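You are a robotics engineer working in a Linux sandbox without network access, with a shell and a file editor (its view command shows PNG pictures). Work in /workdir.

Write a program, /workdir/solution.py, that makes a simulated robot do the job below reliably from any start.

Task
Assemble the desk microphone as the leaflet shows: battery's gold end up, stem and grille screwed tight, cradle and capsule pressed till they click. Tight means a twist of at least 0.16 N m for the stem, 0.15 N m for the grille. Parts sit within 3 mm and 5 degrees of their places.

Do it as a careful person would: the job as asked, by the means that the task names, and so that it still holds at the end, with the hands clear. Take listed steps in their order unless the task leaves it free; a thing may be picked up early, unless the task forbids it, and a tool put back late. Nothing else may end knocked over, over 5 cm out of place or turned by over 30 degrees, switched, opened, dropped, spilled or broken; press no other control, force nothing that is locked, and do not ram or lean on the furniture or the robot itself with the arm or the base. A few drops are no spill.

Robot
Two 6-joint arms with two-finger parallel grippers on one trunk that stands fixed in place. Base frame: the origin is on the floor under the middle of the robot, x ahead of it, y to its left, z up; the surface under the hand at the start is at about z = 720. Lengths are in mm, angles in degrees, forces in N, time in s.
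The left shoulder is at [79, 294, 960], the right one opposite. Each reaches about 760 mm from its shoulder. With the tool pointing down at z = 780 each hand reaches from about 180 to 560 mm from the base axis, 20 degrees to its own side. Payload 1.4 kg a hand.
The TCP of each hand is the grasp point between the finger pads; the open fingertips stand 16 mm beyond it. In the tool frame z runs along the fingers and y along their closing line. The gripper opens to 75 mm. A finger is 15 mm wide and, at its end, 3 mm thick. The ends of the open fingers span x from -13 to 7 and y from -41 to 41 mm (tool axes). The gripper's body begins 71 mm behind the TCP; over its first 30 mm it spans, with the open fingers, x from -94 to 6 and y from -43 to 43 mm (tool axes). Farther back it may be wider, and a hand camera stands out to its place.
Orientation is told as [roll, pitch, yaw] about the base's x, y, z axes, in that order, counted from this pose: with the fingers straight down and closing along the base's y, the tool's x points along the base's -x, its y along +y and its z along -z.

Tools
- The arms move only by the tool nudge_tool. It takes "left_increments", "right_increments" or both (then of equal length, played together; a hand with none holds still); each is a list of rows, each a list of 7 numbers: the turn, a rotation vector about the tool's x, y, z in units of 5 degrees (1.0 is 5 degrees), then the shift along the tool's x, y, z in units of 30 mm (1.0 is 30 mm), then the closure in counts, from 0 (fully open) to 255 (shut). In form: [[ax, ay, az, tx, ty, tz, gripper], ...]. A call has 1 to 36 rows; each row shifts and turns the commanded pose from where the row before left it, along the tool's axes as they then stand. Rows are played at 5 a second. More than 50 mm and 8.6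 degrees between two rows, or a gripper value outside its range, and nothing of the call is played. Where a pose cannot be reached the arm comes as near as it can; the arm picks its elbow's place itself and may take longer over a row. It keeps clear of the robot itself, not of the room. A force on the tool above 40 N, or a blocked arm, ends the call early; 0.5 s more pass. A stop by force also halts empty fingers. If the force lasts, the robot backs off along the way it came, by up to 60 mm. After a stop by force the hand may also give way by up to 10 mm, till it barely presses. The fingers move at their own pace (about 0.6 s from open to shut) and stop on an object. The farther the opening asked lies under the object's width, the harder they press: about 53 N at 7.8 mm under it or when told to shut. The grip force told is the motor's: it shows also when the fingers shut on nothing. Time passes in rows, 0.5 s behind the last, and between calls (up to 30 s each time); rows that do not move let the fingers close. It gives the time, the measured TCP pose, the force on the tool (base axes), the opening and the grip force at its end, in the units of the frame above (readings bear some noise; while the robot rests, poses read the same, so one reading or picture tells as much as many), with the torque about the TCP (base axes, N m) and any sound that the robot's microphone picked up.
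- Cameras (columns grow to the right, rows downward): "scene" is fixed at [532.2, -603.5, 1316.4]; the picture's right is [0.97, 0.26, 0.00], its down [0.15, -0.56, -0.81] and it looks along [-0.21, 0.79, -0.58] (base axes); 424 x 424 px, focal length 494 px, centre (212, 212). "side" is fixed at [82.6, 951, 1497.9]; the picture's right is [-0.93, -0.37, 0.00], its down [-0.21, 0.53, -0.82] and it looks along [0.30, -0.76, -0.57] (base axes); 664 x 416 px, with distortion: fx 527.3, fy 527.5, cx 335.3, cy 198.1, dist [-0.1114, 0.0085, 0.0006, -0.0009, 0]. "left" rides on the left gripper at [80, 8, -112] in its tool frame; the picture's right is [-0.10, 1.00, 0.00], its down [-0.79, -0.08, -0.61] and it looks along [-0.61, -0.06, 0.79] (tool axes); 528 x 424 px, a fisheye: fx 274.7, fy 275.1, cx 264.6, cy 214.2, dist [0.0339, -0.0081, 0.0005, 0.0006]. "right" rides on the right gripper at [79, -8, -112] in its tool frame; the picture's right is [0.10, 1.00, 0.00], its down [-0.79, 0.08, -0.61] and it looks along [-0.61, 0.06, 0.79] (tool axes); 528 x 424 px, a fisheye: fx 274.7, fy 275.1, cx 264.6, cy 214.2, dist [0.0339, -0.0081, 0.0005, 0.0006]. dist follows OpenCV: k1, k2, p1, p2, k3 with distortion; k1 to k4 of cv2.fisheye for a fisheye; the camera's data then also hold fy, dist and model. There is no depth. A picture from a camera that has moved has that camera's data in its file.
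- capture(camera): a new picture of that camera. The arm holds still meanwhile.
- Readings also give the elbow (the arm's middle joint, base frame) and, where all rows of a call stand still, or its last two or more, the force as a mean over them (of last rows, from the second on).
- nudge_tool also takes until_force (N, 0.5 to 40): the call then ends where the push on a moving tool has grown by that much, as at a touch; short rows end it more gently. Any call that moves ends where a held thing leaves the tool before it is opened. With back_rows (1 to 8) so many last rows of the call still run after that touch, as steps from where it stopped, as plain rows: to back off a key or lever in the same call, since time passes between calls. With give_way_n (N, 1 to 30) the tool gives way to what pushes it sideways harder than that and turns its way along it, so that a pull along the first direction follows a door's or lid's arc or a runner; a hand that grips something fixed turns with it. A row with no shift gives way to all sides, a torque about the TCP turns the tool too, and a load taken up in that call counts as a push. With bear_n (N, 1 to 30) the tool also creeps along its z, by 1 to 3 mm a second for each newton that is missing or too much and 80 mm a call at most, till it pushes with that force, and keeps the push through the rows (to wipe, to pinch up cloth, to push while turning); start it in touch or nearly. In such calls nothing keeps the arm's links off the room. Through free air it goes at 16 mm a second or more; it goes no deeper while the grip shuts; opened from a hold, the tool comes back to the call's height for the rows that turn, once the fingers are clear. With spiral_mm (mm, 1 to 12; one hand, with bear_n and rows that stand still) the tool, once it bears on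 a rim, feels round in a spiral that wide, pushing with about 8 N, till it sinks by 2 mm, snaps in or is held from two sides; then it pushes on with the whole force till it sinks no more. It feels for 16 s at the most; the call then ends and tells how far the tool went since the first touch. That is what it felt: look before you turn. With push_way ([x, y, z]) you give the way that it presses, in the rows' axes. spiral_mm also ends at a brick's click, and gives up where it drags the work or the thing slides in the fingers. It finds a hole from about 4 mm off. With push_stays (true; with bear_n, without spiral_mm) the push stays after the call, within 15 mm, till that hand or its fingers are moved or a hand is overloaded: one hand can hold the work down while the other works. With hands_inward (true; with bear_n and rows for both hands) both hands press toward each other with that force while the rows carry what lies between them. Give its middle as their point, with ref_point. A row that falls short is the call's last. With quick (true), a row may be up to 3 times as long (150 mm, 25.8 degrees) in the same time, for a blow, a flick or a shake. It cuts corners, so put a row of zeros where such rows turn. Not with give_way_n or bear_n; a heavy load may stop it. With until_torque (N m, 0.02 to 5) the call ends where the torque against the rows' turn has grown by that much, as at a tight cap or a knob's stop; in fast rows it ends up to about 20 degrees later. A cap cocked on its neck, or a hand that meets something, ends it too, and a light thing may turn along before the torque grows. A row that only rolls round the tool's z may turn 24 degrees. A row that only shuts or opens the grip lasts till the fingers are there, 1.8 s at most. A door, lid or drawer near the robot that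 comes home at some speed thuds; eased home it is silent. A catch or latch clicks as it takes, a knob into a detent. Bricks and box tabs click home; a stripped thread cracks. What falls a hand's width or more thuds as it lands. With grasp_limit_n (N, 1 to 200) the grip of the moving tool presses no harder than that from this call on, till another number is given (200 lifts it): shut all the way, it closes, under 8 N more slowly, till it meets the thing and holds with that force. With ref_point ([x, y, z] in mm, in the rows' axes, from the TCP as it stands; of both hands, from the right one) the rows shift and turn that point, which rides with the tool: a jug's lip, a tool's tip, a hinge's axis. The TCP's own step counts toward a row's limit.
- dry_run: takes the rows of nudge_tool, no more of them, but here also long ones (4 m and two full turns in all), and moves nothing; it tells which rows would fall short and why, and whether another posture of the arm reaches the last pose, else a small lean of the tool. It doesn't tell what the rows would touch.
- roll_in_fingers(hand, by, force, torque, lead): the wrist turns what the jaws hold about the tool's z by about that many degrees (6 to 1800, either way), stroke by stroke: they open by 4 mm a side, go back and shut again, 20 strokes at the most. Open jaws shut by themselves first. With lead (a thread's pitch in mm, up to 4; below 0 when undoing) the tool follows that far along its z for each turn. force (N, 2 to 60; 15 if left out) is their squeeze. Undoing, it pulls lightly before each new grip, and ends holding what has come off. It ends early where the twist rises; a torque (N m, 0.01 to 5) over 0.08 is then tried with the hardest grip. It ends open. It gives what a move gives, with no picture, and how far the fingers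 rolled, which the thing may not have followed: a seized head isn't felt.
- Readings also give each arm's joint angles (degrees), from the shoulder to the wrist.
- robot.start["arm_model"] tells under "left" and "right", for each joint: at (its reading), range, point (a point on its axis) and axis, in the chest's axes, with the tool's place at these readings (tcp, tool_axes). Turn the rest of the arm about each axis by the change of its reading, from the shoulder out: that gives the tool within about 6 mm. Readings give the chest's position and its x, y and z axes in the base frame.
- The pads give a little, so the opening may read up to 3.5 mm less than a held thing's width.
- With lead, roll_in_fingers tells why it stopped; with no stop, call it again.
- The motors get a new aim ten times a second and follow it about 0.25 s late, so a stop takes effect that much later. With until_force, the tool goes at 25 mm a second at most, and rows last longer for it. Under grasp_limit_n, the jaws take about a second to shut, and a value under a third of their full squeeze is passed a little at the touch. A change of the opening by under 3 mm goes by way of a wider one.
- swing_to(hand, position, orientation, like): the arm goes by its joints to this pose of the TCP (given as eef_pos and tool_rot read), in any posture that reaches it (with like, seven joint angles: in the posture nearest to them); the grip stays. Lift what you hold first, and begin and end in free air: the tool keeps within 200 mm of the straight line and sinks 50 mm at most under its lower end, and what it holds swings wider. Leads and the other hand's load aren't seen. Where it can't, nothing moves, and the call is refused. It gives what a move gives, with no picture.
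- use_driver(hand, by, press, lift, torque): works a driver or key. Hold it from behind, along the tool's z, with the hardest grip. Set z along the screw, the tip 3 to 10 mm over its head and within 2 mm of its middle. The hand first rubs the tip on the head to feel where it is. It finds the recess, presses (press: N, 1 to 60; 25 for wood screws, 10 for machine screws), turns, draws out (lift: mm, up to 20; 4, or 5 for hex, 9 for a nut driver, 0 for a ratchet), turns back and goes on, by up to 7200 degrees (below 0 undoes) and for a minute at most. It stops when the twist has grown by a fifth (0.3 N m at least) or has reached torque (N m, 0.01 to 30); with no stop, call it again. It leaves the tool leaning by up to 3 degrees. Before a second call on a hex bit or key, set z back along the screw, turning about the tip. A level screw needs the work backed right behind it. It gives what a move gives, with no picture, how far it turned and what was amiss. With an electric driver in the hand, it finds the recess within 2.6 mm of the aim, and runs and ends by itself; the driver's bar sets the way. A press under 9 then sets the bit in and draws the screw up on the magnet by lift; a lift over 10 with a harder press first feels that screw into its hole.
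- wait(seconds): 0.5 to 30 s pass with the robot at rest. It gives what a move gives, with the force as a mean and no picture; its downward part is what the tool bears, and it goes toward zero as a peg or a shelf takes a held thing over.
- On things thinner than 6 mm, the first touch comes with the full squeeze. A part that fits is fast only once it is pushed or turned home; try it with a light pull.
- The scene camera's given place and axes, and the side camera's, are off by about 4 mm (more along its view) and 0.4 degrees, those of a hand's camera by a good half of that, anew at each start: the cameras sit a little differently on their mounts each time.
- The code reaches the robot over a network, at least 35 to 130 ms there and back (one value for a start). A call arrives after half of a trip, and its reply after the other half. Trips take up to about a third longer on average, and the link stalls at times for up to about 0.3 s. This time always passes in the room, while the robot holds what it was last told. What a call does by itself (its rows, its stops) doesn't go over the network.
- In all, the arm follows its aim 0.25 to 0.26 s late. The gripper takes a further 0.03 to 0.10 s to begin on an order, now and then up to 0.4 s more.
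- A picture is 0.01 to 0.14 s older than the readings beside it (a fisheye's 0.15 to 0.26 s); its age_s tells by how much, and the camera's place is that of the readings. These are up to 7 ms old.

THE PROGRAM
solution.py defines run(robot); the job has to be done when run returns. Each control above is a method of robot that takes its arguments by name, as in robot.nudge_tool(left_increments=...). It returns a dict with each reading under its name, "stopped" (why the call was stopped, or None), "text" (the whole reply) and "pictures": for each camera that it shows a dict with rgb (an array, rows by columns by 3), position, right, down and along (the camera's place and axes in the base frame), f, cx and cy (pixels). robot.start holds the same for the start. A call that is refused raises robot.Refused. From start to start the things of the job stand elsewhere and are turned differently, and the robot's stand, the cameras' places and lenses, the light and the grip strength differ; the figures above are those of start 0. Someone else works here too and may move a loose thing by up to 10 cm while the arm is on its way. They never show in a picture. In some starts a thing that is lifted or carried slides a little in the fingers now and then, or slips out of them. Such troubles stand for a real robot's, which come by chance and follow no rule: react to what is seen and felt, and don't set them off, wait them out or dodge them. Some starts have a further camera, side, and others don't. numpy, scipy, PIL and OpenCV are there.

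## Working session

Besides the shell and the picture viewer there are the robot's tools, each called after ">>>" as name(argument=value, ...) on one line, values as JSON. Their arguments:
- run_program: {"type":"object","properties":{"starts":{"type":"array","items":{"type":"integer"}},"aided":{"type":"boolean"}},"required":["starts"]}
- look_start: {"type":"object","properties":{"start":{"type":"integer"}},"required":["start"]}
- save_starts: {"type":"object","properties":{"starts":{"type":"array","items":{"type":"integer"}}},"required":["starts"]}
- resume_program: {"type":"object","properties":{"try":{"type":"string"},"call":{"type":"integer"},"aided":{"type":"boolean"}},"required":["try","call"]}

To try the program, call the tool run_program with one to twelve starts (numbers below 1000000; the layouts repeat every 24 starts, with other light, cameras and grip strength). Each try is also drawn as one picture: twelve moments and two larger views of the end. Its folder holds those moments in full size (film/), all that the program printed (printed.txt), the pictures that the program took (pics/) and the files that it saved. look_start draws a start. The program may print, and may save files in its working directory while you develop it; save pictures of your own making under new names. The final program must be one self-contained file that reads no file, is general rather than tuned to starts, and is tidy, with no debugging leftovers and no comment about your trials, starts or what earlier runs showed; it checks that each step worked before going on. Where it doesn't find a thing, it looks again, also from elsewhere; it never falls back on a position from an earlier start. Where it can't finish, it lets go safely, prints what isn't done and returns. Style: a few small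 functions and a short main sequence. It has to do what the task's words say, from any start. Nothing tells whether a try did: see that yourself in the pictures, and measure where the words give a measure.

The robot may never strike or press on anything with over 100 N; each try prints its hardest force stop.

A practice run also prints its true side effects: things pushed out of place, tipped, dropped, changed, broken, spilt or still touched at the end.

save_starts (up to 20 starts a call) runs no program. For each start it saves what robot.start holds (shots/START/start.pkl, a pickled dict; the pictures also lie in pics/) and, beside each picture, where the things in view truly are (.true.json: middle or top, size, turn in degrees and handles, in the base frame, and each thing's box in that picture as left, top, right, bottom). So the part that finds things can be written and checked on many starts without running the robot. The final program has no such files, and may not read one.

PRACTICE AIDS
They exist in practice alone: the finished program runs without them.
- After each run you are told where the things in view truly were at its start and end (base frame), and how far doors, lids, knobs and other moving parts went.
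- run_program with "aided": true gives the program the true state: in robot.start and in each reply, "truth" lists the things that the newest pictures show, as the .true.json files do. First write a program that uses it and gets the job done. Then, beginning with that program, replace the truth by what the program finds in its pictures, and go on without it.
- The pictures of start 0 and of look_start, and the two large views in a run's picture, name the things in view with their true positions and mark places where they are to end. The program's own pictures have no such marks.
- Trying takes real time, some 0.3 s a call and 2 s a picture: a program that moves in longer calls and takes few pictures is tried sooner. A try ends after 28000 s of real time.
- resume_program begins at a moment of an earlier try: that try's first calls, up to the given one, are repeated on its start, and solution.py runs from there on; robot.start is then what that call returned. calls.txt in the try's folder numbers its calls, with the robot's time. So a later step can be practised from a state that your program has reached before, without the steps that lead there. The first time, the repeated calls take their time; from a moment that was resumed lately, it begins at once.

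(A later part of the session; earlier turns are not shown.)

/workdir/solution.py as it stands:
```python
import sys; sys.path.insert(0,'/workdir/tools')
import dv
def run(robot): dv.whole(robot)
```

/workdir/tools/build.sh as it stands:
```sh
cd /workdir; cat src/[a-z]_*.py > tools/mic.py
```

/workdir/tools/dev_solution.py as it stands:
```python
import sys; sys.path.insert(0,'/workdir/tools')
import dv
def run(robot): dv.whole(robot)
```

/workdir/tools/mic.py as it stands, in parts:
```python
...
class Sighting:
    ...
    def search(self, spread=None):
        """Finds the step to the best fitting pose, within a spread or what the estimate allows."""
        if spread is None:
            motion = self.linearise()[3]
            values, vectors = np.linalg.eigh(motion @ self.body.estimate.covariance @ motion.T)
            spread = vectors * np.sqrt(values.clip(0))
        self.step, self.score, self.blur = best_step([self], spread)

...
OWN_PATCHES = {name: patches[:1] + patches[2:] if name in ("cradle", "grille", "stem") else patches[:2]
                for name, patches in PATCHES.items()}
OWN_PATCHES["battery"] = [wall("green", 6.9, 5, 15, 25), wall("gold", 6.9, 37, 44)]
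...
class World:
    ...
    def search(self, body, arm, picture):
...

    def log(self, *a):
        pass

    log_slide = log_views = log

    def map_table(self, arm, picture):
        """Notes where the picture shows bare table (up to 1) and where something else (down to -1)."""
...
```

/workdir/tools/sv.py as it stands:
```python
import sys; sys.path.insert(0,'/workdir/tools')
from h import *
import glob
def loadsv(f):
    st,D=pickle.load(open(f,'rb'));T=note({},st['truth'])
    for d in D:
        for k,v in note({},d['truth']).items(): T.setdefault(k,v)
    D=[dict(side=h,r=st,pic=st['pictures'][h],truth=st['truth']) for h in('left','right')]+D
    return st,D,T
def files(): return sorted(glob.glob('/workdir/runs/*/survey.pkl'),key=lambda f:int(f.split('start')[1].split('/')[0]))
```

```bash
cd /workdir && time tools/py tools/p1.py 2>&1 | cut -c1-250
```

```text
 0|ste 0.89 R22 S[l0 170 3.6]|cra 0.97 L0|bod 0.83 L22|bat 0.61 R54|cap 0.90 R12|sle 0.89 R22|gri 0.88 R22 S[l0 170 3.6] H[r h-10 0.8; p0 10..-30]|shi 0.84 L22 19s
 1|ste 0.86 L22 S[l30 65 1.4]|cra 0.83 L22|bod 0.82 L32|bat 0.82 L32|cap 0.75 L32|sle 0.03 R58M|gri 0.65 R51 S[l30 90 1.6] H[r h90 0.3; p40 -65..-85]|shi 0.82 L32 10s
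 2|ste 0.28 L46 S[r30 120 1.9]|cra 0.82 L32|bod 0.82 R32|bat 0.69 L51|cap 0.79 R32|sle 0.78 R32|gri 0.77 R40 S[l30 80 1.5] H[r h100 0.4; p40 -60..-90]|shi 0.72 L26w 13s
 3|ste 0.82 L32 S[l0 170 3.6]|cra 0.97 L0|bod 0.92 L0|bat 0.88 R22|cap 0.86 R22|sle 0.67 L-12|gri 0.96 L0 S[l0 170 3.6] H[l h-70 0.5; p40 130..90]|shi 0.97 L0 14s
 4|ste 0.93 R0 S[l0 170 3.6]|cra 0.97 L0|bod 0.97 R0|bat 0.89 R12|cap 0.95 R0|sle 0.94 R12|gri 0.95 R12 S[r0 170 3.6] H[l h0 0.6; p0 20..-25]|shi 0.90 L12 15s
 5|ste 0.97 L0 S[r10 170 3.2]|cra 0.78 L-25|bod 0.95 R12|bat 0.97 R0|cap 0.66 L-25|sle 0.95 R12|gri 0.73 R-35 S[r0 170 3.6] H[l h-70 0.5; p40 130..90]|shi 0.97 L0 16s
 6|ste 0.91 L0 S[l10 145 2.9]|cra 0.89 L0|bod 0.78 R32|bat 0.80 L32|cap 0.85 L22|sle 0.34 L-35|gri 0.82 L32 S[l20 100 2.1] H[r h100 0.4; p40 -55..-100]|shi 0.66 L35w 14s
 7|ste 0.97 L0 S[r0 170 3.5]|cra 0.97 L0|bod 0.97 R0|bat 0.89 R0|cap 0.83 R-12|sle 0.94 R0|gri 0.95 R12 S[r0 170 3.6] H[l h0 0.8; p0 20..-20]|shi 0.73 R46 15s
 8|ste 0.91 L0 S[l10 115 2.6]|cra 0.92 L0|bod 0.82 L32|bat 0.87 L22|cap 0.24 L54|sle 0.60 R46|gri 0.72 R46 S[l20 115 2.2] H[r h90 0.4; p40 -70..-100]|shi 0.89 L22 12s
 9|ste 0.82 L32 S[r0 105 2.8]|cra 0.91 R12|bod 0.97 R0|bat 0.42 L-42|cap 0.93 R12|sle 0.92 R12|gri 0.89 R12 S[r10 170 3.1] H[r h100 0.5; p40 -55..-100]|shi 0.77 L40 10s
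10|ste 0.85 L22 S[l30 110 1.8]|cra 0.82 L32|bod 0.77 L40|bat 0.80 L32|cap 0.78 L32|sle 0.75 L40|gri 0.72 R46 S[l30 80 1.5] H[r h100 0.3; p40 -55..-85]|shi 0.66 L32w 10s
11|ste 0.92 L0 S[r10 170 3.1]|cra 0.64 R46|bod 0.89 R22|bat 0.85 L22|cap 0.79 R32|sle 0.82 R32|gri 0.82 R32 S[l20 100 2.1] H[r h100 0.5; p40 -60..-100]|shi 0.72 L26w 13s
12|ste 0.95 L12 S[l10 85 2.2]|cra 0.83 L22|bod 0.81 L32|bat 0.89 L22|cap 0.86 L22|sle 0.89 L22|gri 0.82 L32 S[l20 160 2.6] H[r h100 0.5; p40 -60..-100]|shi 0.82 L22 8s
13|ste 0.91 R0 S[r0 170 3.6]|cra 0.49 L51|bod 0.97 R0|bat 0.74 L40|cap 0.96 R0|sle 0.75 R-12|gri 0.86 R0 S[r0 170 3.6] H[l h0 0.8; p0 20..-20]|shi 0.77 L40 20s
14|ste 0.71 R-25 S[l0 50 1.9]|cra 0.97 L0|bod 0.84 R-12|bat 0.97 R0|cap 0.87 R12|sle 0.89 R0|gri 0.89 L-12 S[l0 170 3.6] H[r h90 0.5; p40 -70..-110]|shi 0.96 L0 10s
15|ste 0.76 L40 S[l20 115 2.2]|cra 0.88 L22|bod 0.77 R40|bat 0.82 L32|cap 0.79 L32|sle 0.82 L32|gri 0.82 L32 S[l30 110 1.8] H[r h100 0.4; p40 -55..-90]|shi 0.74 L22w 11s
16|ste 0.97 R0 S[r0 170 3.6]|cra 0.84 R22|bod 0.85 R22|bat 0.72 L46|cap 0.74 R40|sle 0.97 R0|gri 0.89 R0 S[r0 170 3.6] H[l h0 0.8; p0 20..-20]|shi 0.64 R57 14s
17|ste 0.69 L40 S[l20 65 1.7]|cra 0.81 L32|bod 0.82 L32|bat 0.80 L32|cap 0.68 L46|sle 0.78 L32|gri 0.75 L40 S[l30 80 1.5] H[r h90 0.3; p40 -65..-80]|shi 0.61 L35w 12s
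18|ste 0.33 R54 S[r10 170 3.1]|cra 0.89 L0|bod 0.97 R0|bat 0.89 R-12|cap 0.93 R12|sle 0.89 R22|gri 0.89 R22 S[r10 170 3.1] H[r h100 0.4; p40 -55..-100]|shi 0.90 L12 21s
19|ste 0.95 R12 S[r10 170 3.1]|cra 0.96 R0|bod 0.93 R0|bat 0.76 L40|cap 0.86 R22|sle 0.89 R22|gri 0.89 R22 S[r20 165 2.6] H[l h20 0.3; p10 30..10]|shi 0.77 L40 10s
20|ste 0.80 L22 S[l0 145 3.3]|cra 0.97 L0|bod 0.82 L32|bat 0.94 L0|cap 0.74 R40|sle 0.87 L22|gri 0.73 L46 S[l0 170 3.6] H[r h-10 0.8; p0 10..-30]|shi 0.74 L22w 13s
21|ste 0.97 R0 S[r0 170 3.6]|cra 0.87 L22|bod 0.84 R22|bat 0.89 R22|cap 0.89 R0|sle 0.92 R0|gri 0.95 R12 S[r0 170 3.6] H[l h20 0.6; p0 45..0]|shi 0.85 L22 12s
22|ste 0.97 R0 S[r10 170 3.1]|cra 0.97 R0|bod 0.97 R0|bat 0.16 R46|cap 0.91 R0|sle 0.92 R12|gri 0.90 R12 S[r10 170 3.1] H[r h90 0.3; p50 -55..-80]|shi 0.72 R26w 11s
23|ste 0.97 R0 S[r10 170 3.2]|cra 0.97 L0|bod 0.95 L12|bat 0.95 R12|cap 0.76 R32|sle 0.95 L12|gri 0.95 R12 S[l0 170 3.6] H[r h0 0.7; p0 20..-20]|shi 0.88 L22 15s
real	2m46.335s
user	4m32.727s
sys	0m1.076s
```

```bash
cd /workdir && cat > tools/final.py <<'E'
import re
s=open('/workdir/tools/mic.py').read()
s=s.replace('''    def log(self, *a):
        pass

    log_slide = log_views = log

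''','')
s=re.sub(r'^ *(self|arm\.world)\.log(_slide|_views)?\(.*\n','',s,flags=re.M)
assert not re.search(r'\blog(_slide|_views)?\(',s.replace('np.log(',''))
open('/workdir/solution.py','w').write(s)
E
sed -i 's/^                for name, patches in PATCHES.items()}/               for name, patches in PATCHES.items()}/' src/e_find.py; sh tools/build.sh; tools/py tools/final.py; tools/py -m pyflakes solution.py 2>&1 | head; tools/py -c "import ast;ast.parse(open('solution.py').read())"; wc solution.py; awk 'length>125' solution.py | wc -l; grep -n "open(\|truth\|start [0-9]" solution.py
```

```text
python3.13: No module named pyflakes
 1599 10089 82566 solution.py
2
```

>>> run_program(starts=[121,125,134,112,115,116,117,118,119,109,113,114])

```text
start 121: the program ran to its end; ended at 792 s after 601 calls; force stops 0; side effects: none; picture: runs/059_start121/film.png
truly, at the start (base frame, mm): cast foot middle [543.0, 82.0, 735.0], turned -41.0 degrees; microphone body middle [414.0, 32.0, 755.0], turned -85.0 degrees; battery middle [456.0, -56.0, 745.0], turned -84.0 degrees; foam sleeve middle [730.0, -31.0, 736.0], turned -95.0 degrees; pop shield middle [431.0, 206.0, 812.0], turned -45.0 degrees; stem middle [406.0, 113.0, 744.0], turned 105.0 degrees; shock cradle middle [312.0, 143.0, 740.0], turned 151.0 degrees; capsule middle [562.0, -21.0, 736.0], turned 38.0 degrees; grille middle [631.0, -71.0, 743.0], turned 46.0 degrees; link plug middle [315.0, 336.0, 740.0], turned -45.0 degrees; camera bracket middle [193.0, 302.0, 725.0], turned -49.0 degrees; lock pin middle [272.0, 385.0, 727.0], turned -45.0 degrees; leaflet middle [642.0, 232.0, 867.0], turned -45.0 degrees; lock pin middle [233.0, 424.0, 727.0], turned -45.0 degrees
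truly, at the end (base frame, mm): cast foot middle [544.0, 82.0, 735.0], turned -41.0 degrees; microphone body middle [551.0, 90.0, 827.0], turned -53.0 degrees; battery middle [551.0, 90.0, 850.0], turned -60.0 degrees; foam sleeve middle [773.0, 20.0, 736.0], turned -98.0 degrees; pop shield middle [431.0, 206.0, 812.0], turned -45.0 degrees; stem middle [551.0, 90.0, 762.0], turned 124.0 degrees; shock cradle middle [551.0, 90.0, 795.0], turned -145.0 degrees; capsule middle [551.0, 90.0, 872.0], turned 17.0 degrees; grille middle [631.0, -71.0, 743.0], turned 46.0 degrees; lock pin middle [233.0, 424.0, 727.0], turned -45.0 degrees; leaflet middle [254.0, 621.0, 867.0], turned -45.0 degrees; lock pin middle [272.0, 385.0, 727.0], turned -45.0 degrees; link plug middle [315.0, 336.0, 740.0], turned -45.0 degrees; camera bracket middle [193.0, 302.0, 725.0], turned -49.0 degrees; gripper body middle [-33.0, 603.0, 753.0], turned -47.0 degrees; padded finger middle [2.0, 681.0, 758.0], turned -45.0 degrees
sleeve: the sleeve isn't where it was
sleeve: there is no room to take hold of it
sleeve: there is no room to take hold of it
sleeve: there is no room to take hold of it
sleeve: there is no room to take hold of it
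sleeve: there is no room to take hold of it
sleeve: there is no room to take hold of it
sleeve: there is no room to take hold of it
sleeve: there is no room to take hold of it
sleeve: there is no room to take hold of it
sleeve: there is no room to take hold of it
sleeve: there is no room to take hold of it
Stopped: the sleeve can't be fitted
Not done: sleeve, grille, shield

start 125: the program ran to its end; ended at 1213 s after 797 calls; force stops 0; side effects: none; picture: runs/059_start125/film.png
truly, at the start (base frame, mm): cast foot middle [313.0, 4.0, 735.0], turned -112.0 degrees; microphone body middle [462.0, -228.0, 755.0], turned -68.0 degrees; battery middle [273.0, -134.0, 745.0], turned 119.0 degrees; foam sleeve middle [327.0, -157.0, 736.0], turned -22.0 degrees; pop shield middle [350.0, 141.0, 812.0], turned -90.0 degrees; stem middle [279.0, 244.0, 744.0], turned 115.0 degrees; shock cradle middle [217.0, 137.0, 740.0], turned 171.0 degrees; capsule middle [206.0, 210.0, 736.0], turned -26.0 degrees; grille middle [192.0, -81.0, 743.0], turned -68.0 degrees; leaflet middle [501.0, 77.0, 867.0], turned -90.0 degrees; link plug middle [360.0, 315.0, 740.0], turned -90.0 degrees; camera bracket middle [250.0, 377.0, 725.0], turned -94.0 degrees; lock pin middle [364.0, 380.0, 727.0], turned -90.0 degrees; lock pin middle [364.0, 435.0, 727.0], turned -90.0 degrees
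truly, at the end (base frame, mm): cast foot middle [313.0, 4.0, 735.0], turned -111.0 degrees; microphone body middle [324.0, 0.0, 827.0], turned -139.0 degrees; battery middle [323.0, -1.0, 850.0], turned -109.0 degrees; foam sleeve middle [323.0, -1.0, 878.0], turned -124.0 degrees; pop shield middle [270.0, 21.0, 812.0], turned -113.0 degrees; stem middle [324.0, -1.0, 762.0], turned -21.0 degrees; shock cradle middle [324.0, -1.0, 795.0], turned 89.0 degrees; capsule middle [324.0, 0.0, 872.0], turned 17.0 degrees; grille middle [324.0, 0.0, 877.0], turned 35.0 degrees; camera bracket middle [250.0, 377.0, 725.0], turned -94.0 degrees; thumb nut middle [211.0, 510.0, 733.0], turned -90.0 degrees; lock pin middle [364.0, 435.0, 727.0], turned -90.0 degrees; lock pin middle [364.0, 380.0, 727.0], turned -90.0 degrees; link plug middle [360.0, 315.0, 740.0], turned -90.0 degrees; leaflet middle [519.0, 560.0, 867.0], turned -90.0 degrees; gripper body middle [303.0, 750.0, 753.0], turned -92.0 degrees
stem: the stem isn't where it was
The microphone is assembled.

start 134: the program ran to its end; ended at 1093 s after 781 calls; force stops 0; side effects: none; picture: runs/059_start134/film.png
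truly, at the start (base frame, mm): cast foot middle [264.0, 20.0, 735.0], turned 93.0 degrees; microphone body middle [218.0, -212.0, 755.0], turned 150.0 degrees; battery middle [332.0, -161.0, 745.0], turned -168.0 degrees; foam sleeve middle [413.0, -223.0, 736.0], turned -168.0 degrees; pop shield middle [350.0, 141.0, 812.0], turned -90.0 degrees; stem middle [205.0, -101.0, 744.0], turned -130.0 degrees; shock cradle middle [275.0, 235.0, 740.0], turned 69.0 degrees; capsule middle [268.0, 113.0, 736.0], turned -67.0 degrees; grille middle [400.0, 87.0, 743.0], turned 19.0 degrees; leaflet middle [519.0, 10.0, 867.0], turned -90.0 degrees; link plug middle [360.0, 315.0, 740.0], turned -90.0 degrees; lock pin middle [364.0, 380.0, 727.0], turned -90.0 degrees; camera bracket middle [250.0, 377.0, 725.0], turned -94.0 degrees; lock pin middle [364.0, 435.0, 727.0], turned -90.0 degrees; thumb nut middle [211.0, 510.0, 733.0], turned -90.0 degrees; leaflet middle [519.0, 560.0, 867.0], turned -90.0 degrees
truly, at the end (base frame, mm): cast foot middle [264.0, 19.0, 735.0], turned 93.0 degrees; microphone body middle [252.0, 19.0, 827.0], turned 68.0 degrees; battery middle [252.0, 19.0, 850.0], turned 125.0 degrees; foam sleeve middle [252.0, 19.0, 878.0], turned -107.0 degrees; pop shield middle [311.0, 22.0, 812.0], turned -87.0 degrees; stem middle [253.0, 19.0, 762.0], turned 177.0 degrees; shock cradle middle [253.0, 19.0, 795.0], turned -73.0 degrees; capsule middle [252.0, 19.0, 872.0], turned 87.0 degrees; grille middle [252.0, 19.0, 877.0], turned 62.0 degrees; camera bracket middle [250.0, 377.0, 725.0], turned -94.0 degrees; lock pin middle [364.0, 380.0, 727.0], turned -90.0 degrees; lock pin middle [364.0, 435.0, 727.0], turned -90.0 degrees; link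 plug middle [360.0, 315.0, 740.0], turned -90.0 degrees; leaflet middle [519.0, 560.0, 867.0], turned -90.0 degrees; gripper body middle [303.0, 750.0, 753.0], turned -92.0 degrees; spacer plate middle [221.0, 750.0, 726.0], turned -87.0 degrees
The microphone is assembled.

start 112: the program ran to its end; ended at 1373 s after 918 calls; force stops 0; side effects: none; picture: runs/059_start112/film.png
truly, at the start (base frame, mm): cast foot middle [412.0, -198.0, 735.0], turned 58.0 degrees; microphone body middle [555.0, -151.0, 755.0], turned 65.0 degrees; battery middle [424.0, 213.0, 745.0], turned 107.0 degrees; foam sleeve middle [345.0, 46.0, 736.0], turned 177.0 degrees; pop shield middle [500.0, 91.0, 812.0], turned -90.0 degrees; stem middle [400.0, -27.0, 744.0], turned -89.0 degrees; shock cradle middle [385.0, 137.0, 740.0], turned -63.0 degrees; capsule middle [495.0, 13.0, 736.0], turned 110.0 degrees; grille middle [541.0, -269.0, 743.0], turned 42.0 degrees; leaflet middle [670.0, -24.0, 867.0], turned -91.0 degrees; camera bracket middle [400.0, 327.0, 725.0], turned -94.0 degrees; link plug middle [510.0, 265.0, 740.0], turned -90.0 degrees; lock pin middle [514.0, 330.0, 727.0], turned -90.0 degrees
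truly, at the end (base frame, mm): cast foot middle [411.0, -199.0, 735.0], turned 60.0 degrees; microphone body middle [402.0, -194.0, 827.0], turned -54.0 degrees; battery middle [402.0, -194.0, 850.0], turned 124.0 degrees; foam sleeve middle [402.0, -193.0, 878.0], turned -140.0 degrees; pop shield middle [452.0, -223.0, 812.0], turned -121.0 degrees; stem middle [401.0, -194.0, 762.0], turned -129.0 degrees; shock cradle middle [401.0, -194.0, 795.0], turned -106.0 degrees; capsule middle [402.0, -194.0, 872.0], turned 85.0 degrees; grille middle [402.0, -194.0, 877.0], turned -36.0 degrees; thumb nut middle [361.0, 460.0, 733.0], turned -90.0 degrees; camera bracket middle [400.0, 327.0, 725.0], turned -94.0 degrees; lock pin middle [514.0, 385.0, 727.0], turned -90.0 degrees; lock pin middle [514.0, 330.0, 727.0], turned -90.0 degrees; link plug middle [510.0, 265.0, 740.0], turned -90.0 degrees; spacer plate middle [371.0, 700.0, 726.0], turned -87.0 degrees; gripper body middle [453.0, 700.0, 753.0], turned -92.0 degrees
stem: the stem isn't where it was
shield: it doesn't go in
shield: it has slid in the fingers
The microphone is assembled.

start 115: the program ran to its end; ended at 1211 s after 808 calls; force stops 0; side effects: none; picture: runs/059_start115/film.png
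truly, at the start (base frame, mm): cast foot middle [467.0, -96.0, 735.0], turned -70.0 degrees; microphone body middle [352.0, -242.0, 755.0], turned 62.0 degrees; battery middle [528.0, 147.0, 745.0], turned -50.0 degrees; foam sleeve middle [447.0, -350.0, 736.0], turned 18.0 degrees; pop shield middle [450.0, 41.0, 812.0], turned -90.0 degrees; stem middle [319.0, -12.0, 744.0], turned 46.0 degrees; shock cradle middle [311.0, 98.0, 740.0], turned -120.0 degrees; capsule middle [330.0, -132.0, 736.0], turned -173.0 degrees; grille middle [502.0, -244.0, 743.0], turned 103.0 degrees; link plug middle [460.0, 215.0, 740.0], turned -90.0 degrees; camera bracket middle [350.0, 277.0, 725.0], turned -94.0 degrees; leaflet middle [619.0, -90.0, 867.0], turned -90.0 degrees; lock pin middle [464.0, 280.0, 727.0], turned -90.0 degrees; lock pin middle [464.0, 335.0, 727.0], turned -90.0 degrees; thumb nut middle [311.0, 410.0, 733.0], turned -90.0 degrees
truly, at the end (base frame, mm): cast foot middle [467.0, -96.0, 735.0], turned -70.0 degrees; microphone body middle [478.0, -92.0, 827.0], turned -160.0 degrees; foam sleeve middle [478.0, -92.0, 878.0], turned -25.0 degrees; pop shield middle [423.0, -112.0, 812.0], turned -69.0 degrees; stem middle [478.0, -92.0, 762.0], turned 21.0 degrees; shock cradle middle [478.0, -92.0, 795.0], turned -155.0 degrees; capsule middle [478.0, -92.0, 872.0], turned 5.0 degrees; grille middle [478.0, -92.0, 877.0], turned -3.0 degrees; thumb nut middle [311.0, 410.0, 733.0], turned -90.0 degrees; camera bracket middle [350.0, 277.0, 725.0], turned -94.0 degrees; lock pin middle [464.0, 335.0, 727.0], turned -90.0 degrees; lock pin middle [464.0, 280.0, 727.0], turned -90.0 degrees; spacer plate middle [321.0, 650.0, 726.0], turned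 -87.0 degrees; gripper body middle [403.0, 650.0, 753.0], turned -92.0 degrees; link plug middle [460.0, 215.0, 740.0], turned -90.0 degrees; leaflet middle [619.0, 460.0, 867.0], turned -90.0 degrees
The microphone is assembled.

start 116: the program ran to its end; ended at 1426 s after 1081 calls; force stops 0; side effects: none; picture: runs/059_start116/film.png
truly, at the start (base frame, mm): cast foot middle [441.0, 140.0, 735.0], turned 77.0 degrees; microphone body middle [497.0, -62.0, 755.0], turned -171.0 degrees; battery middle [483.0, 257.0, 745.0], turned -41.0 degrees; foam sleeve middle [404.0, -112.0, 736.0], turned 105.0 degrees; pop shield middle [550.0, 191.0, 812.0], turned -90.0 degrees; stem middle [597.0, 266.0, 744.0], turned -17.0 degrees; shock cradle middle [400.0, 260.0, 740.0], turned -101.0 degrees; capsule middle [506.0, -182.0, 736.0], turned -101.0 degrees; grille middle [573.0, -54.0, 743.0], turned -128.0 degrees; camera bracket middle [450.0, 427.0, 725.0], turned -94.0 degrees; link plug middle [560.0, 365.0, 740.0], turned -90.0 degrees; thumb nut middle [411.0, 560.0, 733.0], turned -90.0 degrees; lock pin middle [564.0, 430.0, 727.0], turned -90.0 degrees; lock pin middle [564.0, 485.0, 727.0], turned -90.0 degrees
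truly, at the end (base frame, mm): cast foot middle [441.0, 138.0, 735.0], turned 80.0 degrees; microphone body middle [430.0, 140.0, 827.0], turned -89.0 degrees; battery middle [430.0, 140.0, 850.0], turned -52.0 degrees; foam sleeve middle [430.0, 140.0, 878.0], turned -167.0 degrees; pop shield middle [487.0, 130.0, 812.0], turned -99.0 degrees; stem middle [430.0, 140.0, 762.0], turned 5.0 degrees; shock cradle middle [430.0, 140.0, 795.0], turned -67.0 degrees; capsule middle [430.0, 140.0, 872.0], turned -24.0 degrees; grille middle [430.0, 140.0, 877.0], turned -36.0 degrees; thumb nut middle [411.0, 560.0, 733.0], turned -90.0 degrees; camera bracket middle [450.0, 427.0, 725.0], turned -94.0 degrees; link plug middle [560.0, 365.0, 740.0], turned -90.0 degrees; lock pin middle [564.0, 430.0, 727.0], turned -90.0 degrees; lock pin middle [564.0, 485.0, 727.0], turned -90.0 degrees
stem: it hasn't come tight on its seat
stem: it hasn't come tight on its seat
stem: it hasn't come tight on its seat
stem: it hasn't come tight on its seat
stem: it hasn't come tight on its seat
stem: it hasn't come tight on its seat
stem: it hasn't come tight on its seat
cradle: it has slid in the fingers
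cradle: it has slid in the fingers
The microphone is assembled.

start 117: the program ran to its end; ended at 1324 s after 916 calls; force stops 0; side effects: none; picture: runs/059_start117/film.png
truly, at the start (base frame, mm): cast foot middle [406.0, -79.0, 735.0], turned -166.0 degrees; microphone body middle [518.0, -28.0, 755.0], turned -134.0 degrees; battery middle [326.0, 133.0, 745.0], turned -70.0 degrees; foam sleeve middle [360.0, 60.0, 736.0], turned -79.0 degrees; pop shield middle [450.0, 91.0, 812.0], turned -90.0 degrees; stem middle [307.0, -132.0, 744.0], turned -53.0 degrees; shock cradle middle [344.0, 195.0, 740.0], turned -64.0 degrees; capsule middle [512.0, -88.0, 736.0], turned 86.0 degrees; grille middle [445.0, -248.0, 743.0], turned -70.0 degrees; link plug middle [460.0, 265.0, 740.0], turned -90.0 degrees; camera bracket middle [350.0, 327.0, 725.0], turned -94.0 degrees; lock pin middle [464.0, 330.0, 727.0], turned -90.0 degrees; leaflet middle [625.0, -66.0, 867.0], turned -90.0 degrees; lock pin middle [464.0, 385.0, 727.0], turned -90.0 degrees; thumb nut middle [311.0, 460.0, 733.0], turned -90.0 degrees
truly, at the end (base frame, mm): cast foot middle [406.0, -79.0, 735.0], turned -166.0 degrees; microphone body middle [409.0, -90.0, 827.0], turned 2.0 degrees; battery middle [409.0, -91.0, 850.0], turned 8.0 degrees; foam sleeve middle [409.0, -90.0, 878.0], turned 32.0 degrees; pop shield middle [395.0, -34.0, 812.0], turned 13.0 degrees; stem middle [409.0, -90.0, 762.0], turned -60.0 degrees; shock cradle middle [409.0, -90.0, 795.0], turned -71.0 degrees; capsule middle [409.0, -90.0, 872.0], turned -169.0 degrees; grille middle [409.0, -90.0, 877.0], turned 66.0 degrees; thumb nut middle [311.0, 460.0, 733.0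], turned -90.0 degrees; camera bracket middle [350.0, 327.0, 725.0], turned -94.0 degrees; lock pin middle [464.0, 385.0, 727.0], turned -90.0 degrees; lock pin middle [464.0, 330.0, 727.0], turned -90.0 degrees; link plug middle [460.0, 265.0, 740.0], turned -90.0 degrees; leaflet middle [619.0, 510.0, 867.0], turned -90.0 degrees; gripper body middle [403.0, 700.0, 753.0], turned -92.0 degrees
grille: it found no way there; nothing moved
The microphone is assembled.

start 118: the program ran to its end; ended at 1223 s after 851 calls; force stops 0; side effects: none; picture: runs/059_start118/film.png
truly, at the start (base frame, mm): cast foot middle [458.0, -140.0, 735.0], turned -90.0 degrees; microphone body middle [356.0, -220.0, 755.0], turned 79.0 degrees; battery middle [535.0, -64.0, 745.0], turned 108.0 degrees; foam sleeve middle [397.0, -383.0, 736.0], turned -50.0 degrees; pop shield middle [500.0, -9.0, 812.0], turned -90.0 degrees; stem middle [376.0, -35.0, 744.0], turned 9.0 degrees; shock cradle middle [364.0, 73.0, 740.0], turned 61.0 degrees; capsule middle [322.0, -34.0, 736.0], turned 89.0 degrees; grille middle [512.0, -272.0, 743.0], turned 27.0 degrees; leaflet middle [652.0, -90.0, 867.0], turned -90.0 degrees; camera bracket middle [400.0, 227.0, 725.0], turned -94.0 degrees; link plug middle [510.0, 165.0, 740.0], turned -90.0 degrees; lock pin middle [514.0, 230.0, 727.0], turned -90.0 degrees; thumb nut middle [361.0, 360.0, 733.0], turned -90.0 degrees; lock pin middle [514.0, 285.0, 727.0], turned -90.0 degrees
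truly, at the end (base frame, mm): cast foot middle [459.0, -140.0, 735.0], turned -90.0 degrees; microphone body middle [471.0, -140.0, 827.0], turned 130.0 degrees; battery middle [471.0, -140.0, 850.0], turned -164.0 degrees; pop shield middle [412.0, -140.0, 812.0], turned -90.0 degrees; stem middle [470.0, -140.0, 762.0], turned -53.0 degrees; shock cradle middle [470.0, -140.0, 795.0], turned 78.0 degrees; capsule middle [471.0, -140.0, 872.0], turned 125.0 degrees; grille middle [471.0, -140.0, 877.0], turned 48.0 degrees; thumb nut middle [361.0, 360.0, 733.0], turned -90.0 degrees; spacer plate middle [371.0, 600.0, 726.0], turned -87.0 degrees; camera bracket middle [400.0, 227.0, 725.0], turned -94.0 degrees; gripper body middle [453.0, 600.0, 753.0], turned -92.0 degrees; lock pin middle [514.0, 285.0, 727.0], turned -90.0 degrees; lock pin middle [514.0, 230.0, 727.0], turned -90.0 degrees; link plug middle [510.0, 165.0, 740.0], turned -90.0 degrees; padded finger middle [533.0, 630.0, 758.0], turned -90.0 degrees
battery: the fingers don't get round the battery
The microphone is assembled.

start 119: the program ran to its end; ended at 1295 s after 851 calls; force stops 0; side effects: none; picture: runs/059_start119/film.png
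truly, at the start (base frame, mm): cast foot middle [367.0, 3.0, 735.0], turned 83.0 degrees; microphone body middle [319.0, 124.0, 755.0], turned -130.0 degrees; battery middle [298.0, -140.0, 745.0], turned -166.0 degrees; foam sleeve middle [250.0, -46.0, 736.0], turned 147.0 degrees; pop shield middle [400.0, 141.0, 812.0], turned -90.0 degrees; stem middle [253.0, -109.0, 744.0], turned -69.0 degrees; shock cradle middle [342.0, 223.0, 740.0], turned -11.0 degrees; capsule middle [478.0, 34.0, 736.0], turned 166.0 degrees; grille middle [370.0, -128.0, 743.0], turned 128.0 degrees; link plug middle [410.0, 315.0, 740.0], turned -90.0 degrees; camera bracket middle [300.0, 377.0, 725.0], turned -94.0 degrees; leaflet middle [572.0, -52.0, 867.0], turned -91.0 degrees; lock pin middle [414.0, 380.0, 727.0], turned -90.0 degrees; lock pin middle [414.0, 435.0, 727.0], turned -90.0 degrees; thumb nut middle [261.0, 510.0, 733.0], turned -90.0 degrees
truly, at the end (base frame, mm): cast foot middle [367.0, 2.0, 735.0], turned 83.0 degrees; microphone body middle [356.0, 4.0, 827.0], turned 50.0 degrees; battery middle [356.0, 4.0, 850.0], turned 85.0 degrees; foam sleeve middle [356.0, 4.0, 878.0], turned 1.0 degrees; pop shield middle [413.0, -4.0, 812.0], turned -98.0 degrees; stem middle [356.0, 3.0, 762.0], turned -142.0 degrees; shock cradle middle [356.0, 3.0, 795.0], turned -104.0 degrees; capsule middle [356.0, 4.0, 872.0], turned 110.0 degrees; grille middle [356.0, 4.0, 877.0], turned -87.0 degrees; camera bracket middle [300.0, 377.0, 725.0], turned -94.0 degrees; thumb nut middle [261.0, 510.0, 733.0], turned -90.0 degrees; lock pin middle [414.0, 380.0, 727.0], turned -90.0 degrees; lock pin middle [414.0, 435.0, 727.0], turned -90.0 degrees; link plug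 middle [410.0, 315.0, 740.0], turned -90.0 degrees; leaflet middle [569.0, 560.0, 867.0], turned -90.0 degrees; spacer plate middle [271.0, 750.0, 726.0], turned -87.0 degrees
grille: the right arm has no clear way
grille: the right arm has no clear way
The microphone is assembled.

start 109: the program ran to its end; ended at 1222 s after 815 calls; force stops 0; side effects: none; picture: runs/059_start109/film.png
truly, at the start (base frame, mm): cast foot middle [379.0, -112.0, 735.0], turned 101.0 degrees; microphone body middle [439.0, -252.0, 755.0], turned 84.0 degrees; battery middle [403.0, 133.0, 745.0], turned 83.0 degrees; foam sleeve middle [262.0, -66.0, 736.0], turned 140.0 degrees; pop shield middle [450.0, 91.0, 812.0], turned -90.0 degrees; stem middle [316.0, 133.0, 744.0], turned 98.0 degrees; shock cradle middle [571.0, 216.0, 740.0], turned -179.0 degrees; capsule middle [364.0, -16.0, 736.0], turned -90.0 degrees; grille middle [491.0, -162.0, 743.0], turned 169.0 degrees; thumb nut middle [311.0, 460.0, 733.0], turned -90.0 degrees; camera bracket middle [350.0, 327.0, 725.0], turned -94.0 degrees; lock pin middle [464.0, 385.0, 727.0], turned -90.0 degrees; lock pin middle [464.0, 330.0, 727.0], turned -90.0 degrees; spacer plate middle [321.0, 700.0, 726.0], turned -87.0 degrees; gripper body middle [403.0, 700.0, 753.0], turned -92.0 degrees; link plug middle [460.0, 265.0, 740.0], turned -90.0 degrees
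truly, at the end (base frame, mm): cast foot middle [379.0, -113.0, 735.0], turned 101.0 degrees; microphone body middle [368.0, -115.0, 827.0], turned 115.0 degrees; battery middle [368.0, -115.0, 850.0], turned 128.0 degrees; foam sleeve middle [368.0, -115.0, 878.0], turned 114.0 degrees; pop shield middle [424.0, -103.0, 812.0], turned -79.0 degrees; stem middle [368.0, -115.0, 762.0], turned 175.0 degrees; shock cradle middle [368.0, -115.0, 795.0], turned 112.0 degrees; capsule middle [368.0, -115.0, 872.0], turned -110.0 degrees; grille middle [368.0, -115.0, 877.0], turned -100.0 degrees; thumb nut middle [311.0, 460.0, 733.0], turned -90.0 degrees; camera bracket middle [350.0, 327.0, 725.0], turned -94.0 degrees; lock pin middle [464.0, 385.0, 727.0], turned -90.0 degrees; lock pin middle [464.0, 330.0, 727.0], turned -90.0 degrees; link plug middle [460.0, 265.0, 740.0], turned -90.0 degrees; gripper body middle [403.0, 700.0, 753.0], turned -92.0 degrees; leaflet middle [619.0, 510.0, 867.0], turned -90.0 degrees
The microphone is assembled.

start 113: the program ran to its end; ended at 1542 s after 1092 calls; force stops 0; side effects: none; picture: runs/059_start113/film.png
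truly, at the start (base frame, mm): cast foot middle [558.0, 76.0, 735.0], turned 10.0 degrees; microphone body middle [467.0, -76.0, 755.0], turned 159.0 degrees; battery middle [470.0, 70.0, 745.0], turned -4.0 degrees; foam sleeve middle [418.0, 17.0, 736.0], turned 68.0 degrees; pop shield middle [550.0, 191.0, 812.0], turned -90.0 degrees; stem middle [499.0, 183.0, 744.0], turned 56.0 degrees; shock cradle middle [430.0, 209.0, 740.0], turned -155.0 degrees; capsule middle [553.0, -98.0, 736.0], turned -91.0 degrees; grille middle [464.0, -160.0, 743.0], turned 85.0 degrees; camera bracket middle [450.0, 427.0, 725.0], turned -94.0 degrees; link plug middle [560.0, 365.0, 740.0], turned -90.0 degrees; lock pin middle [564.0, 430.0, 727.0], turned -90.0 degrees; thumb nut middle [411.0, 560.0, 733.0], turned -90.0 degrees; lock pin middle [564.0, 485.0, 727.0], turned -90.0 degrees
truly, at the end (base frame, mm): cast foot middle [559.0, 75.0, 735.0], turned 9.0 degrees; microphone body middle [557.0, 86.0, 827.0], turned -95.0 degrees; battery middle [557.0, 86.0, 850.0], turned 38.0 degrees; foam sleeve middle [557.0, 86.0, 878.0], turned 159.0 degrees; pop shield middle [566.0, 29.0, 812.0], turned -171.0 degrees; stem middle [557.0, 86.0, 762.0], turned 39.0 degrees; shock cradle middle [557.0, 86.0, 795.0], turned -175.0 degrees; grille middle [557.0, 86.0, 877.0], turned -176.0 degrees; thumb nut middle [411.0, 560.0, 733.0], turned -90.0 degrees; camera bracket middle [450.0, 427.0, 725.0], turned -94.0 degrees; link plug middle [560.0, 365.0, 740.0], turned -90.0 degrees; lock pin middle [564.0, 430.0, 727.0], turned -90.0 degrees; lock pin middle [564.0, 485.0, 727.0], turned -90.0 degrees
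cradle: the cradle isn't where it was
The microphone is assembled.

start 114: the program ran to its end; ended at 1229 s after 887 calls; force stops 0; side effects: none; picture: runs/059_start114/film.png
truly, at the start (base frame, mm): cast foot middle [408.0, -40.0, 735.0], turned -90.0 degrees; microphone body middle [405.0, -207.0, 755.0], turned -33.0 degrees; battery middle [373.0, 48.0, 745.0], turned 100.0 degrees; foam sleeve middle [500.0, -261.0, 736.0], turned -59.0 degrees; pop shield middle [450.0, 91.0, 812.0], turned -90.0 degrees; stem middle [413.0, 81.0, 744.0], turned 20.0 degrees; shock cradle middle [369.0, 153.0, 740.0], turned 139.0 degrees; capsule middle [417.0, -271.0, 736.0], turned 157.0 degrees; grille middle [296.0, -241.0, 743.0], turned -27.0 degrees; link plug middle [460.0, 265.0, 740.0], turned -90.0 degrees; camera bracket middle [350.0, 327.0, 725.0], turned -94.0 degrees; leaflet middle [619.0, -40.0, 867.0], turned -90.0 degrees; lock pin middle [464.0, 330.0, 727.0], turned -90.0 degrees; lock pin middle [464.0, 385.0, 727.0], turned -90.0 degrees; thumb nut middle [311.0, 460.0, 733.0], turned -90.0 degrees
truly, at the end (base frame, mm): cast foot middle [409.0, -40.0, 735.0], turned -89.0 degrees; microphone body middle [420.0, -40.0, 827.0], turned 3.0 degrees; battery middle [420.0, -40.0, 850.0], turned -19.0 degrees; pop shield middle [363.0, -41.0, 812.0], turned -90.0 degrees; stem middle [420.0, -40.0, 762.0], turned -70.0 degrees; shock cradle middle [420.0, -40.0, 795.0], turned 104.0 degrees; capsule middle [420.0, -40.0, 872.0], turned -173.0 degrees; grille middle [420.0, -40.0, 877.0], turned 159.0 degrees; thumb nut middle [311.0, 460.0, 733.0], turned -90.0 degrees; camera bracket middle [350.0, 327.0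, 725.0], turned -94.0 degrees; lock pin middle [464.0, 385.0, 727.0], turned -90.0 degrees; lock pin middle [464.0, 330.0, 727.0], turned -90.0 degrees; link plug middle [460.0, 265.0, 740.0], turned -90.0 degrees; spacer plate middle [321.0, 700.0, 726.0], turned -87.0 degrees; gripper body middle [403.0, 700.0, 753.0], turned -92.0 degrees; leaflet middle [619.0, 510.0, 867.0], turned -90.0 degrees
battery: it has slid in the fingers
battery: it has slid in the fingers
battery: the left arm has no clear way
The microphone is assembled.
```

```bash
cd /workdir && cp solution.py final_v1.py && rm -rf src_old11 && cp -r src src_old11 && cp tools/dev_solution.py solution.py
```

```text
(no output)
```

>>> run_program(starts=[116,117,119,112,114,118], aided=true)

```text
start 116: the program ran to its end; ended at 1164 s after 836 calls; force stops 0; side effects: none; picture: runs/060_start116/film.png
truly, at the start (base frame, mm): cast foot middle [441.0, 140.0, 735.0], turned 77.0 degrees; microphone body middle [497.0, -62.0, 755.0], turned -171.0 degrees; battery middle [483.0, 257.0, 745.0], turned -41.0 degrees; foam sleeve middle [404.0, -112.0, 736.0], turned 105.0 degrees; pop shield middle [550.0, 191.0, 812.0], turned -90.0 degrees; stem middle [597.0, 266.0, 744.0], turned -17.0 degrees; shock cradle middle [400.0, 260.0, 740.0], turned -101.0 degrees; capsule middle [506.0, -182.0, 736.0], turned -101.0 degrees; grille middle [573.0, -54.0, 743.0], turned -128.0 degrees; camera bracket middle [450.0, 427.0, 725.0], turned -94.0 degrees; link plug middle [560.0, 365.0, 740.0], turned -90.0 degrees; thumb nut middle [411.0, 560.0, 733.0], turned -90.0 degrees; lock pin middle [564.0, 430.0, 727.0], turned -90.0 degrees; lock pin middle [564.0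, 485.0, 727.0], turned -90.0 degrees
truly, at the end (base frame, mm): cast foot middle [441.0, 141.0, 735.0], turned 78.0 degrees; microphone body middle [429.0, 144.0, 827.0], turned 97.0 degrees; battery middle [429.0, 144.0, 850.0], turned 1.0 degrees; foam sleeve middle [429.0, 144.0, 878.0], turned 57.0 degrees; pop shield middle [486.0, 132.0, 812.0], turned -103.0 degrees; stem middle [429.0, 144.0, 762.0], turned -8.0 degrees; shock cradle middle [429.0, 144.0, 795.0], turned 176.0 degrees; capsule middle [429.0, 144.0, 872.0], turned 161.0 degrees; grille middle [429.0, 144.0, 877.0], turned 151.0 degrees; thumb nut middle [411.0, 560.0, 733.0], turned -90.0 degrees; camera bracket middle [450.0, 427.0, 725.0], turned -94.0 degrees; link plug middle [560.0, 365.0, 740.0], turned -90.0 degrees; lock pin middle [564.0, 430.0, 727.0], turned -90.0 degrees; lock pin middle [564.0, 485.0, 727.0], turned -90.0 degrees

start 117: the program ran to its end; ended at 1152 s after 803 calls; force stops 0; side effects: none; picture: runs/060_start117/film.png
truly, at the start (base frame, mm): cast foot middle [406.0, -79.0, 735.0], turned -166.0 degrees; microphone body middle [518.0, -28.0, 755.0], turned -134.0 degrees; battery middle [326.0, 133.0, 745.0], turned -70.0 degrees; foam sleeve middle [360.0, 60.0, 736.0], turned -79.0 degrees; pop shield middle [450.0, 91.0, 812.0], turned -90.0 degrees; stem middle [307.0, -132.0, 744.0], turned -53.0 degrees; shock cradle middle [344.0, 195.0, 740.0], turned -64.0 degrees; capsule middle [512.0, -88.0, 736.0], turned 86.0 degrees; grille middle [445.0, -248.0, 743.0], turned -70.0 degrees; link plug middle [460.0, 265.0, 740.0], turned -90.0 degrees; camera bracket middle [350.0, 327.0, 725.0], turned -94.0 degrees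; lock pin middle [464.0, 330.0, 727.0], turned -90.0 degrees; leaflet middle [625.0, -66.0, 867.0], turned -90.0 degrees; lock pin middle [464.0, 385.0, 727.0], turned -90.0 degrees; thumb nut middle [311.0, 460.0, 733.0], turned -90.0 degrees
truly, at the end (base frame, mm): cast foot middle [405.0, -80.0, 735.0], turned -167.0 degrees; microphone body middle [408.0, -92.0, 827.0], turned -41.0 degrees; battery middle [409.0, -92.0, 850.0], turned -36.0 degrees; foam sleeve middle [409.0, -92.0, 878.0], turned 144.0 degrees; pop shield middle [394.0, -35.0, 812.0], turned 13.0 degrees; stem middle [408.0, -91.0, 762.0], turned -60.0 degrees; shock cradle middle [408.0, -91.0, 795.0], turned -65.0 degrees; capsule middle [408.0, -92.0, 872.0], turned -31.0 degrees; grille middle [408.0, -92.0, 877.0], turned 13.0 degrees; thumb nut middle [311.0, 460.0, 733.0], turned -90.0 degrees; camera bracket middle [350.0, 327.0, 725.0], turned -94.0 degrees; lock pin middle [464.0, 385.0, 727.0], turned -90.0 degrees; lock pin middle [464.0, 330.0, 727.0], turned -90.0 degrees; link plug middle [460.0, 265.0, 740.0], turned -90.0 degrees; gripper body middle [403.0, 700.0, 753.0], turned -92.0 degrees; leaflet middle [619.0, 510.0, 867.0], turned -90.0 degrees

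start 119: the program ran to its end; ended at 1436 s after 978 calls; force stops 0; side effects: none; picture: runs/060_start119/film.png
truly, at the start (base frame, mm): cast foot middle [367.0, 3.0, 735.0], turned 83.0 degrees; microphone body middle [319.0, 124.0, 755.0], turned -130.0 degrees; battery middle [298.0, -140.0, 745.0], turned -166.0 degrees; foam sleeve middle [250.0, -46.0, 736.0], turned 147.0 degrees; pop shield middle [400.0, 141.0, 812.0], turned -90.0 degrees; stem middle [253.0, -109.0, 744.0], turned -69.0 degrees; shock cradle middle [342.0, 223.0, 740.0], turned -11.0 degrees; capsule middle [478.0, 34.0, 736.0], turned 166.0 degrees; grille middle [370.0, -128.0, 743.0], turned 128.0 degrees; link plug middle [410.0, 315.0, 740.0], turned -90.0 degrees; camera bracket middle [300.0, 377.0, 725.0], turned -94.0 degrees; leaflet middle [572.0, -52.0, 867.0], turned -91.0 degrees; lock pin middle [414.0, 380.0, 727.0], turned -90.0 degrees; lock pin middle [414.0, 435.0, 727.0], turned -90.0 degrees; thumb nut middle [261.0, 510.0, 733.0], turned -90.0 degrees
truly, at the end (base frame, mm): cast foot middle [367.0, 2.0, 735.0], turned 83.0 degrees; microphone body middle [355.0, 3.0, 827.0], turned -146.0 degrees; battery middle [355.0, 3.0, 850.0], turned -112.0 degrees; foam sleeve middle [355.0, 4.0, 878.0], turned 136.0 degrees; pop shield middle [413.0, -4.0, 812.0], turned -98.0 degrees; stem middle [356.0, 3.0, 762.0], turned -143.0 degrees; shock cradle middle [356.0, 3.0, 795.0], turned -85.0 degrees; capsule middle [355.0, 3.0, 872.0], turned -81.0 degrees; grille middle [355.0, 3.0, 877.0], turned 77.0 degrees; camera bracket middle [300.0, 377.0, 725.0], turned -94.0 degrees; thumb nut middle [261.0, 510.0, 733.0], turned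 -90.0 degrees; lock pin middle [414.0, 380.0, 727.0], turned -90.0 degrees; lock pin middle [414.0, 435.0, 727.0], turned -90.0 degrees; link plug middle [410.0, 315.0, 740.0], turned -90.0 degrees; leaflet middle [569.0, 560.0, 867.0], turned -90.0 degrees; spacer plate middle [271.0, 750.0, 726.0], turned -87.0 degrees

start 112: the program ran to its end; ended at 1337 s after 928 calls; force stops 0; side effects: none; picture: runs/060_start112/film.png
truly, at the start (base frame, mm): cast foot middle [412.0, -198.0, 735.0], turned 58.0 degrees; microphone body middle [555.0, -151.0, 755.0], turned 65.0 degrees; battery middle [424.0, 213.0, 745.0], turned 107.0 degrees; foam sleeve middle [345.0, 46.0, 736.0], turned 177.0 degrees; pop shield middle [500.0, 91.0, 812.0], turned -90.0 degrees; stem middle [400.0, -27.0, 744.0], turned -89.0 degrees; shock cradle middle [385.0, 137.0, 740.0], turned -63.0 degrees; capsule middle [495.0, 13.0, 736.0], turned 110.0 degrees; grille middle [541.0, -269.0, 743.0], turned 42.0 degrees; leaflet middle [670.0, -24.0, 867.0], turned -91.0 degrees; camera bracket middle [400.0, 327.0, 725.0], turned -94.0 degrees; link plug middle [510.0, 265.0, 740.0], turned -90.0 degrees; lock pin middle [514.0, 330.0, 727.0], turned -90.0 degrees
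truly, at the end (base frame, mm): cast foot middle [411.0, -198.0, 735.0], turned 59.0 degrees; microphone body middle [402.0, -192.0, 827.0], turned -41.0 degrees; battery middle [402.0, -192.0, 850.0], turned -63.0 degrees; foam sleeve middle [402.0, -192.0, 878.0], turned -168.0 degrees; pop shield middle [451.0, -222.0, 812.0], turned -122.0 degrees; stem middle [402.0, -192.0, 762.0], turned -17.0 degrees; shock cradle middle [402.0, -192.0, 795.0], turned -104.0 degrees; capsule middle [402.0, -192.0, 872.0], turned -87.0 degrees; grille middle [402.0, -192.0, 877.0], turned 128.0 degrees; thumb nut middle [361.0, 460.0, 733.0], turned -90.0 degrees; camera bracket middle [400.0, 327.0, 725.0], turned -94.0 degrees; lock pin middle [514.0, 385.0, 727.0], turned -90.0 degrees; lock pin middle [514.0, 330.0, 727.0], turned -90.0 degrees; link plug middle [510.0, 265.0, 740.0], turned -90.0 degrees; spacer plate middle [371.0, 700.0, 726.0], turned -87.0 degrees; gripper body middle [453.0, 700.0, 753.0], turned -92.0 degrees

start 114: the program ran to its end; ended at 1313 s after 912 calls; force stops 0; side effects: none; picture: runs/060_start114/film.png
truly, at the start (base frame, mm): cast foot middle [408.0, -40.0, 735.0], turned -90.0 degrees; microphone body middle [405.0, -207.0, 755.0], turned -33.0 degrees; battery middle [373.0, 48.0, 745.0], turned 100.0 degrees; foam sleeve middle [500.0, -261.0, 736.0], turned -59.0 degrees; pop shield middle [450.0, 91.0, 812.0], turned -90.0 degrees; stem middle [413.0, 81.0, 744.0], turned 20.0 degrees; shock cradle middle [369.0, 153.0, 740.0], turned 139.0 degrees; capsule middle [417.0, -271.0, 736.0], turned 157.0 degrees; grille middle [296.0, -241.0, 743.0], turned -27.0 degrees; link plug middle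 [460.0, 265.0, 740.0], turned -90.0 degrees; camera bracket middle [350.0, 327.0, 725.0], turned -94.0 degrees; leaflet middle [619.0, -40.0, 867.0], turned -90.0 degrees; lock pin middle [464.0, 330.0, 727.0], turned -90.0 degrees; lock pin middle [464.0, 385.0, 727.0], turned -90.0 degrees; thumb nut middle [311.0, 460.0, 733.0], turned -90.0 degrees
truly, at the end (base frame, mm): cast foot middle [411.0, -40.0, 735.0], turned -89.0 degrees; microphone body middle [422.0, -40.0, 827.0], turned -11.0 degrees; battery middle [422.0, -40.0, 850.0], turned 169.0 degrees; pop shield middle [364.0, -40.0, 812.0], turned -90.0 degrees; stem middle [422.0, -40.0, 762.0], turned -86.0 degrees; shock cradle middle [422.0, -40.0, 795.0], turned 116.0 degrees; capsule middle [422.0, -40.0, 872.0], turned 174.0 degrees; grille middle [422.0, -40.0, 877.0], turned 153.0 degrees; thumb nut middle [311.0, 460.0, 733.0], turned -90.0 degrees; camera bracket middle [350.0, 327.0, 725.0], turned -94.0 degrees; lock pin middle [464.0, 385.0, 727.0], turned -90.0 degrees; lock pin middle [464.0, 330.0, 727.0], turned -90.0 degrees; link plug middle [460.0, 265.0, 740.0], turned -90.0 degrees; spacer plate middle [321.0, 700.0, 726.0], turned -87.0 degrees; gripper body middle [403.0, 700.0, 753.0], turned -92.0 degrees; leaflet middle [619.0, 510.0, 867.0], turned -90.0 degrees

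start 118: the program ran to its end; ended at 1463 s after 1276 calls; force stops 0; side effects: none; picture: runs/060_start118/film.png
truly, at the start (base frame, mm): cast foot middle [458.0, -140.0, 735.0], turned -90.0 degrees; microphone body middle [356.0, -220.0, 755.0], turned 79.0 degrees; battery middle [535.0, -64.0, 745.0], turned 108.0 degrees; foam sleeve middle [397.0, -383.0, 736.0], turned -50.0 degrees; pop shield middle [500.0, -9.0, 812.0], turned -90.0 degrees; stem middle [376.0, -35.0, 744.0], turned 9.0 degrees; shock cradle middle [364.0, 73.0, 740.0], turned 61.0 degrees; capsule middle [322.0, -34.0, 736.0], turned 89.0 degrees; grille middle [512.0, -272.0, 743.0], turned 27.0 degrees; leaflet middle [652.0, -90.0, 867.0], turned -90.0 degrees; camera bracket middle [400.0, 227.0, 725.0], turned -94.0 degrees; link plug middle [510.0, 165.0, 740.0], turned -90.0 degrees; lock pin middle [514.0, 230.0, 727.0], turned -90.0 degrees; thumb nut middle [361.0, 360.0, 733.0], turned -90.0 degrees; lock pin middle [514.0, 285.0, 727.0], turned -90.0 degrees
truly, at the end (base frame, mm): cast foot middle [458.0, -141.0, 735.0], turned -89.0 degrees; microphone body middle [348.0, -323.0, 755.0], turned -143.0 degrees; battery middle [535.0, -64.0, 745.0], turned 108.0 degrees; foam sleeve middle [397.0, -383.0, 736.0], turned -50.0 degrees; pop shield middle [500.0, -9.0, 812.0], turned -90.0 degrees; stem middle [470.0, -141.0, 762.0], turned -63.0 degrees; shock cradle middle [470.0, -141.0, 795.0], turned 81.0 degrees; capsule middle [322.0, -34.0, 736.0], turned 89.0 degrees; grille middle [512.0, -272.0, 743.0], turned 27.0 degrees; thumb nut middle [361.0, 360.0, 733.0], turned -90.0 degrees; spacer plate middle [371.0, 600.0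, 726.0], turned -87.0 degrees; camera bracket middle [400.0, 227.0, 725.0], turned -94.0 degrees; gripper body middle [453.0, 600.0, 753.0], turned -92.0 degrees; lock pin middle [514.0, 285.0, 727.0], turned -90.0 degrees; lock pin middle [514.0, 230.0, 727.0], turned -90.0 degrees; padded finger middle [533.0, 630.0, 758.0], turned -90.0 degrees
```

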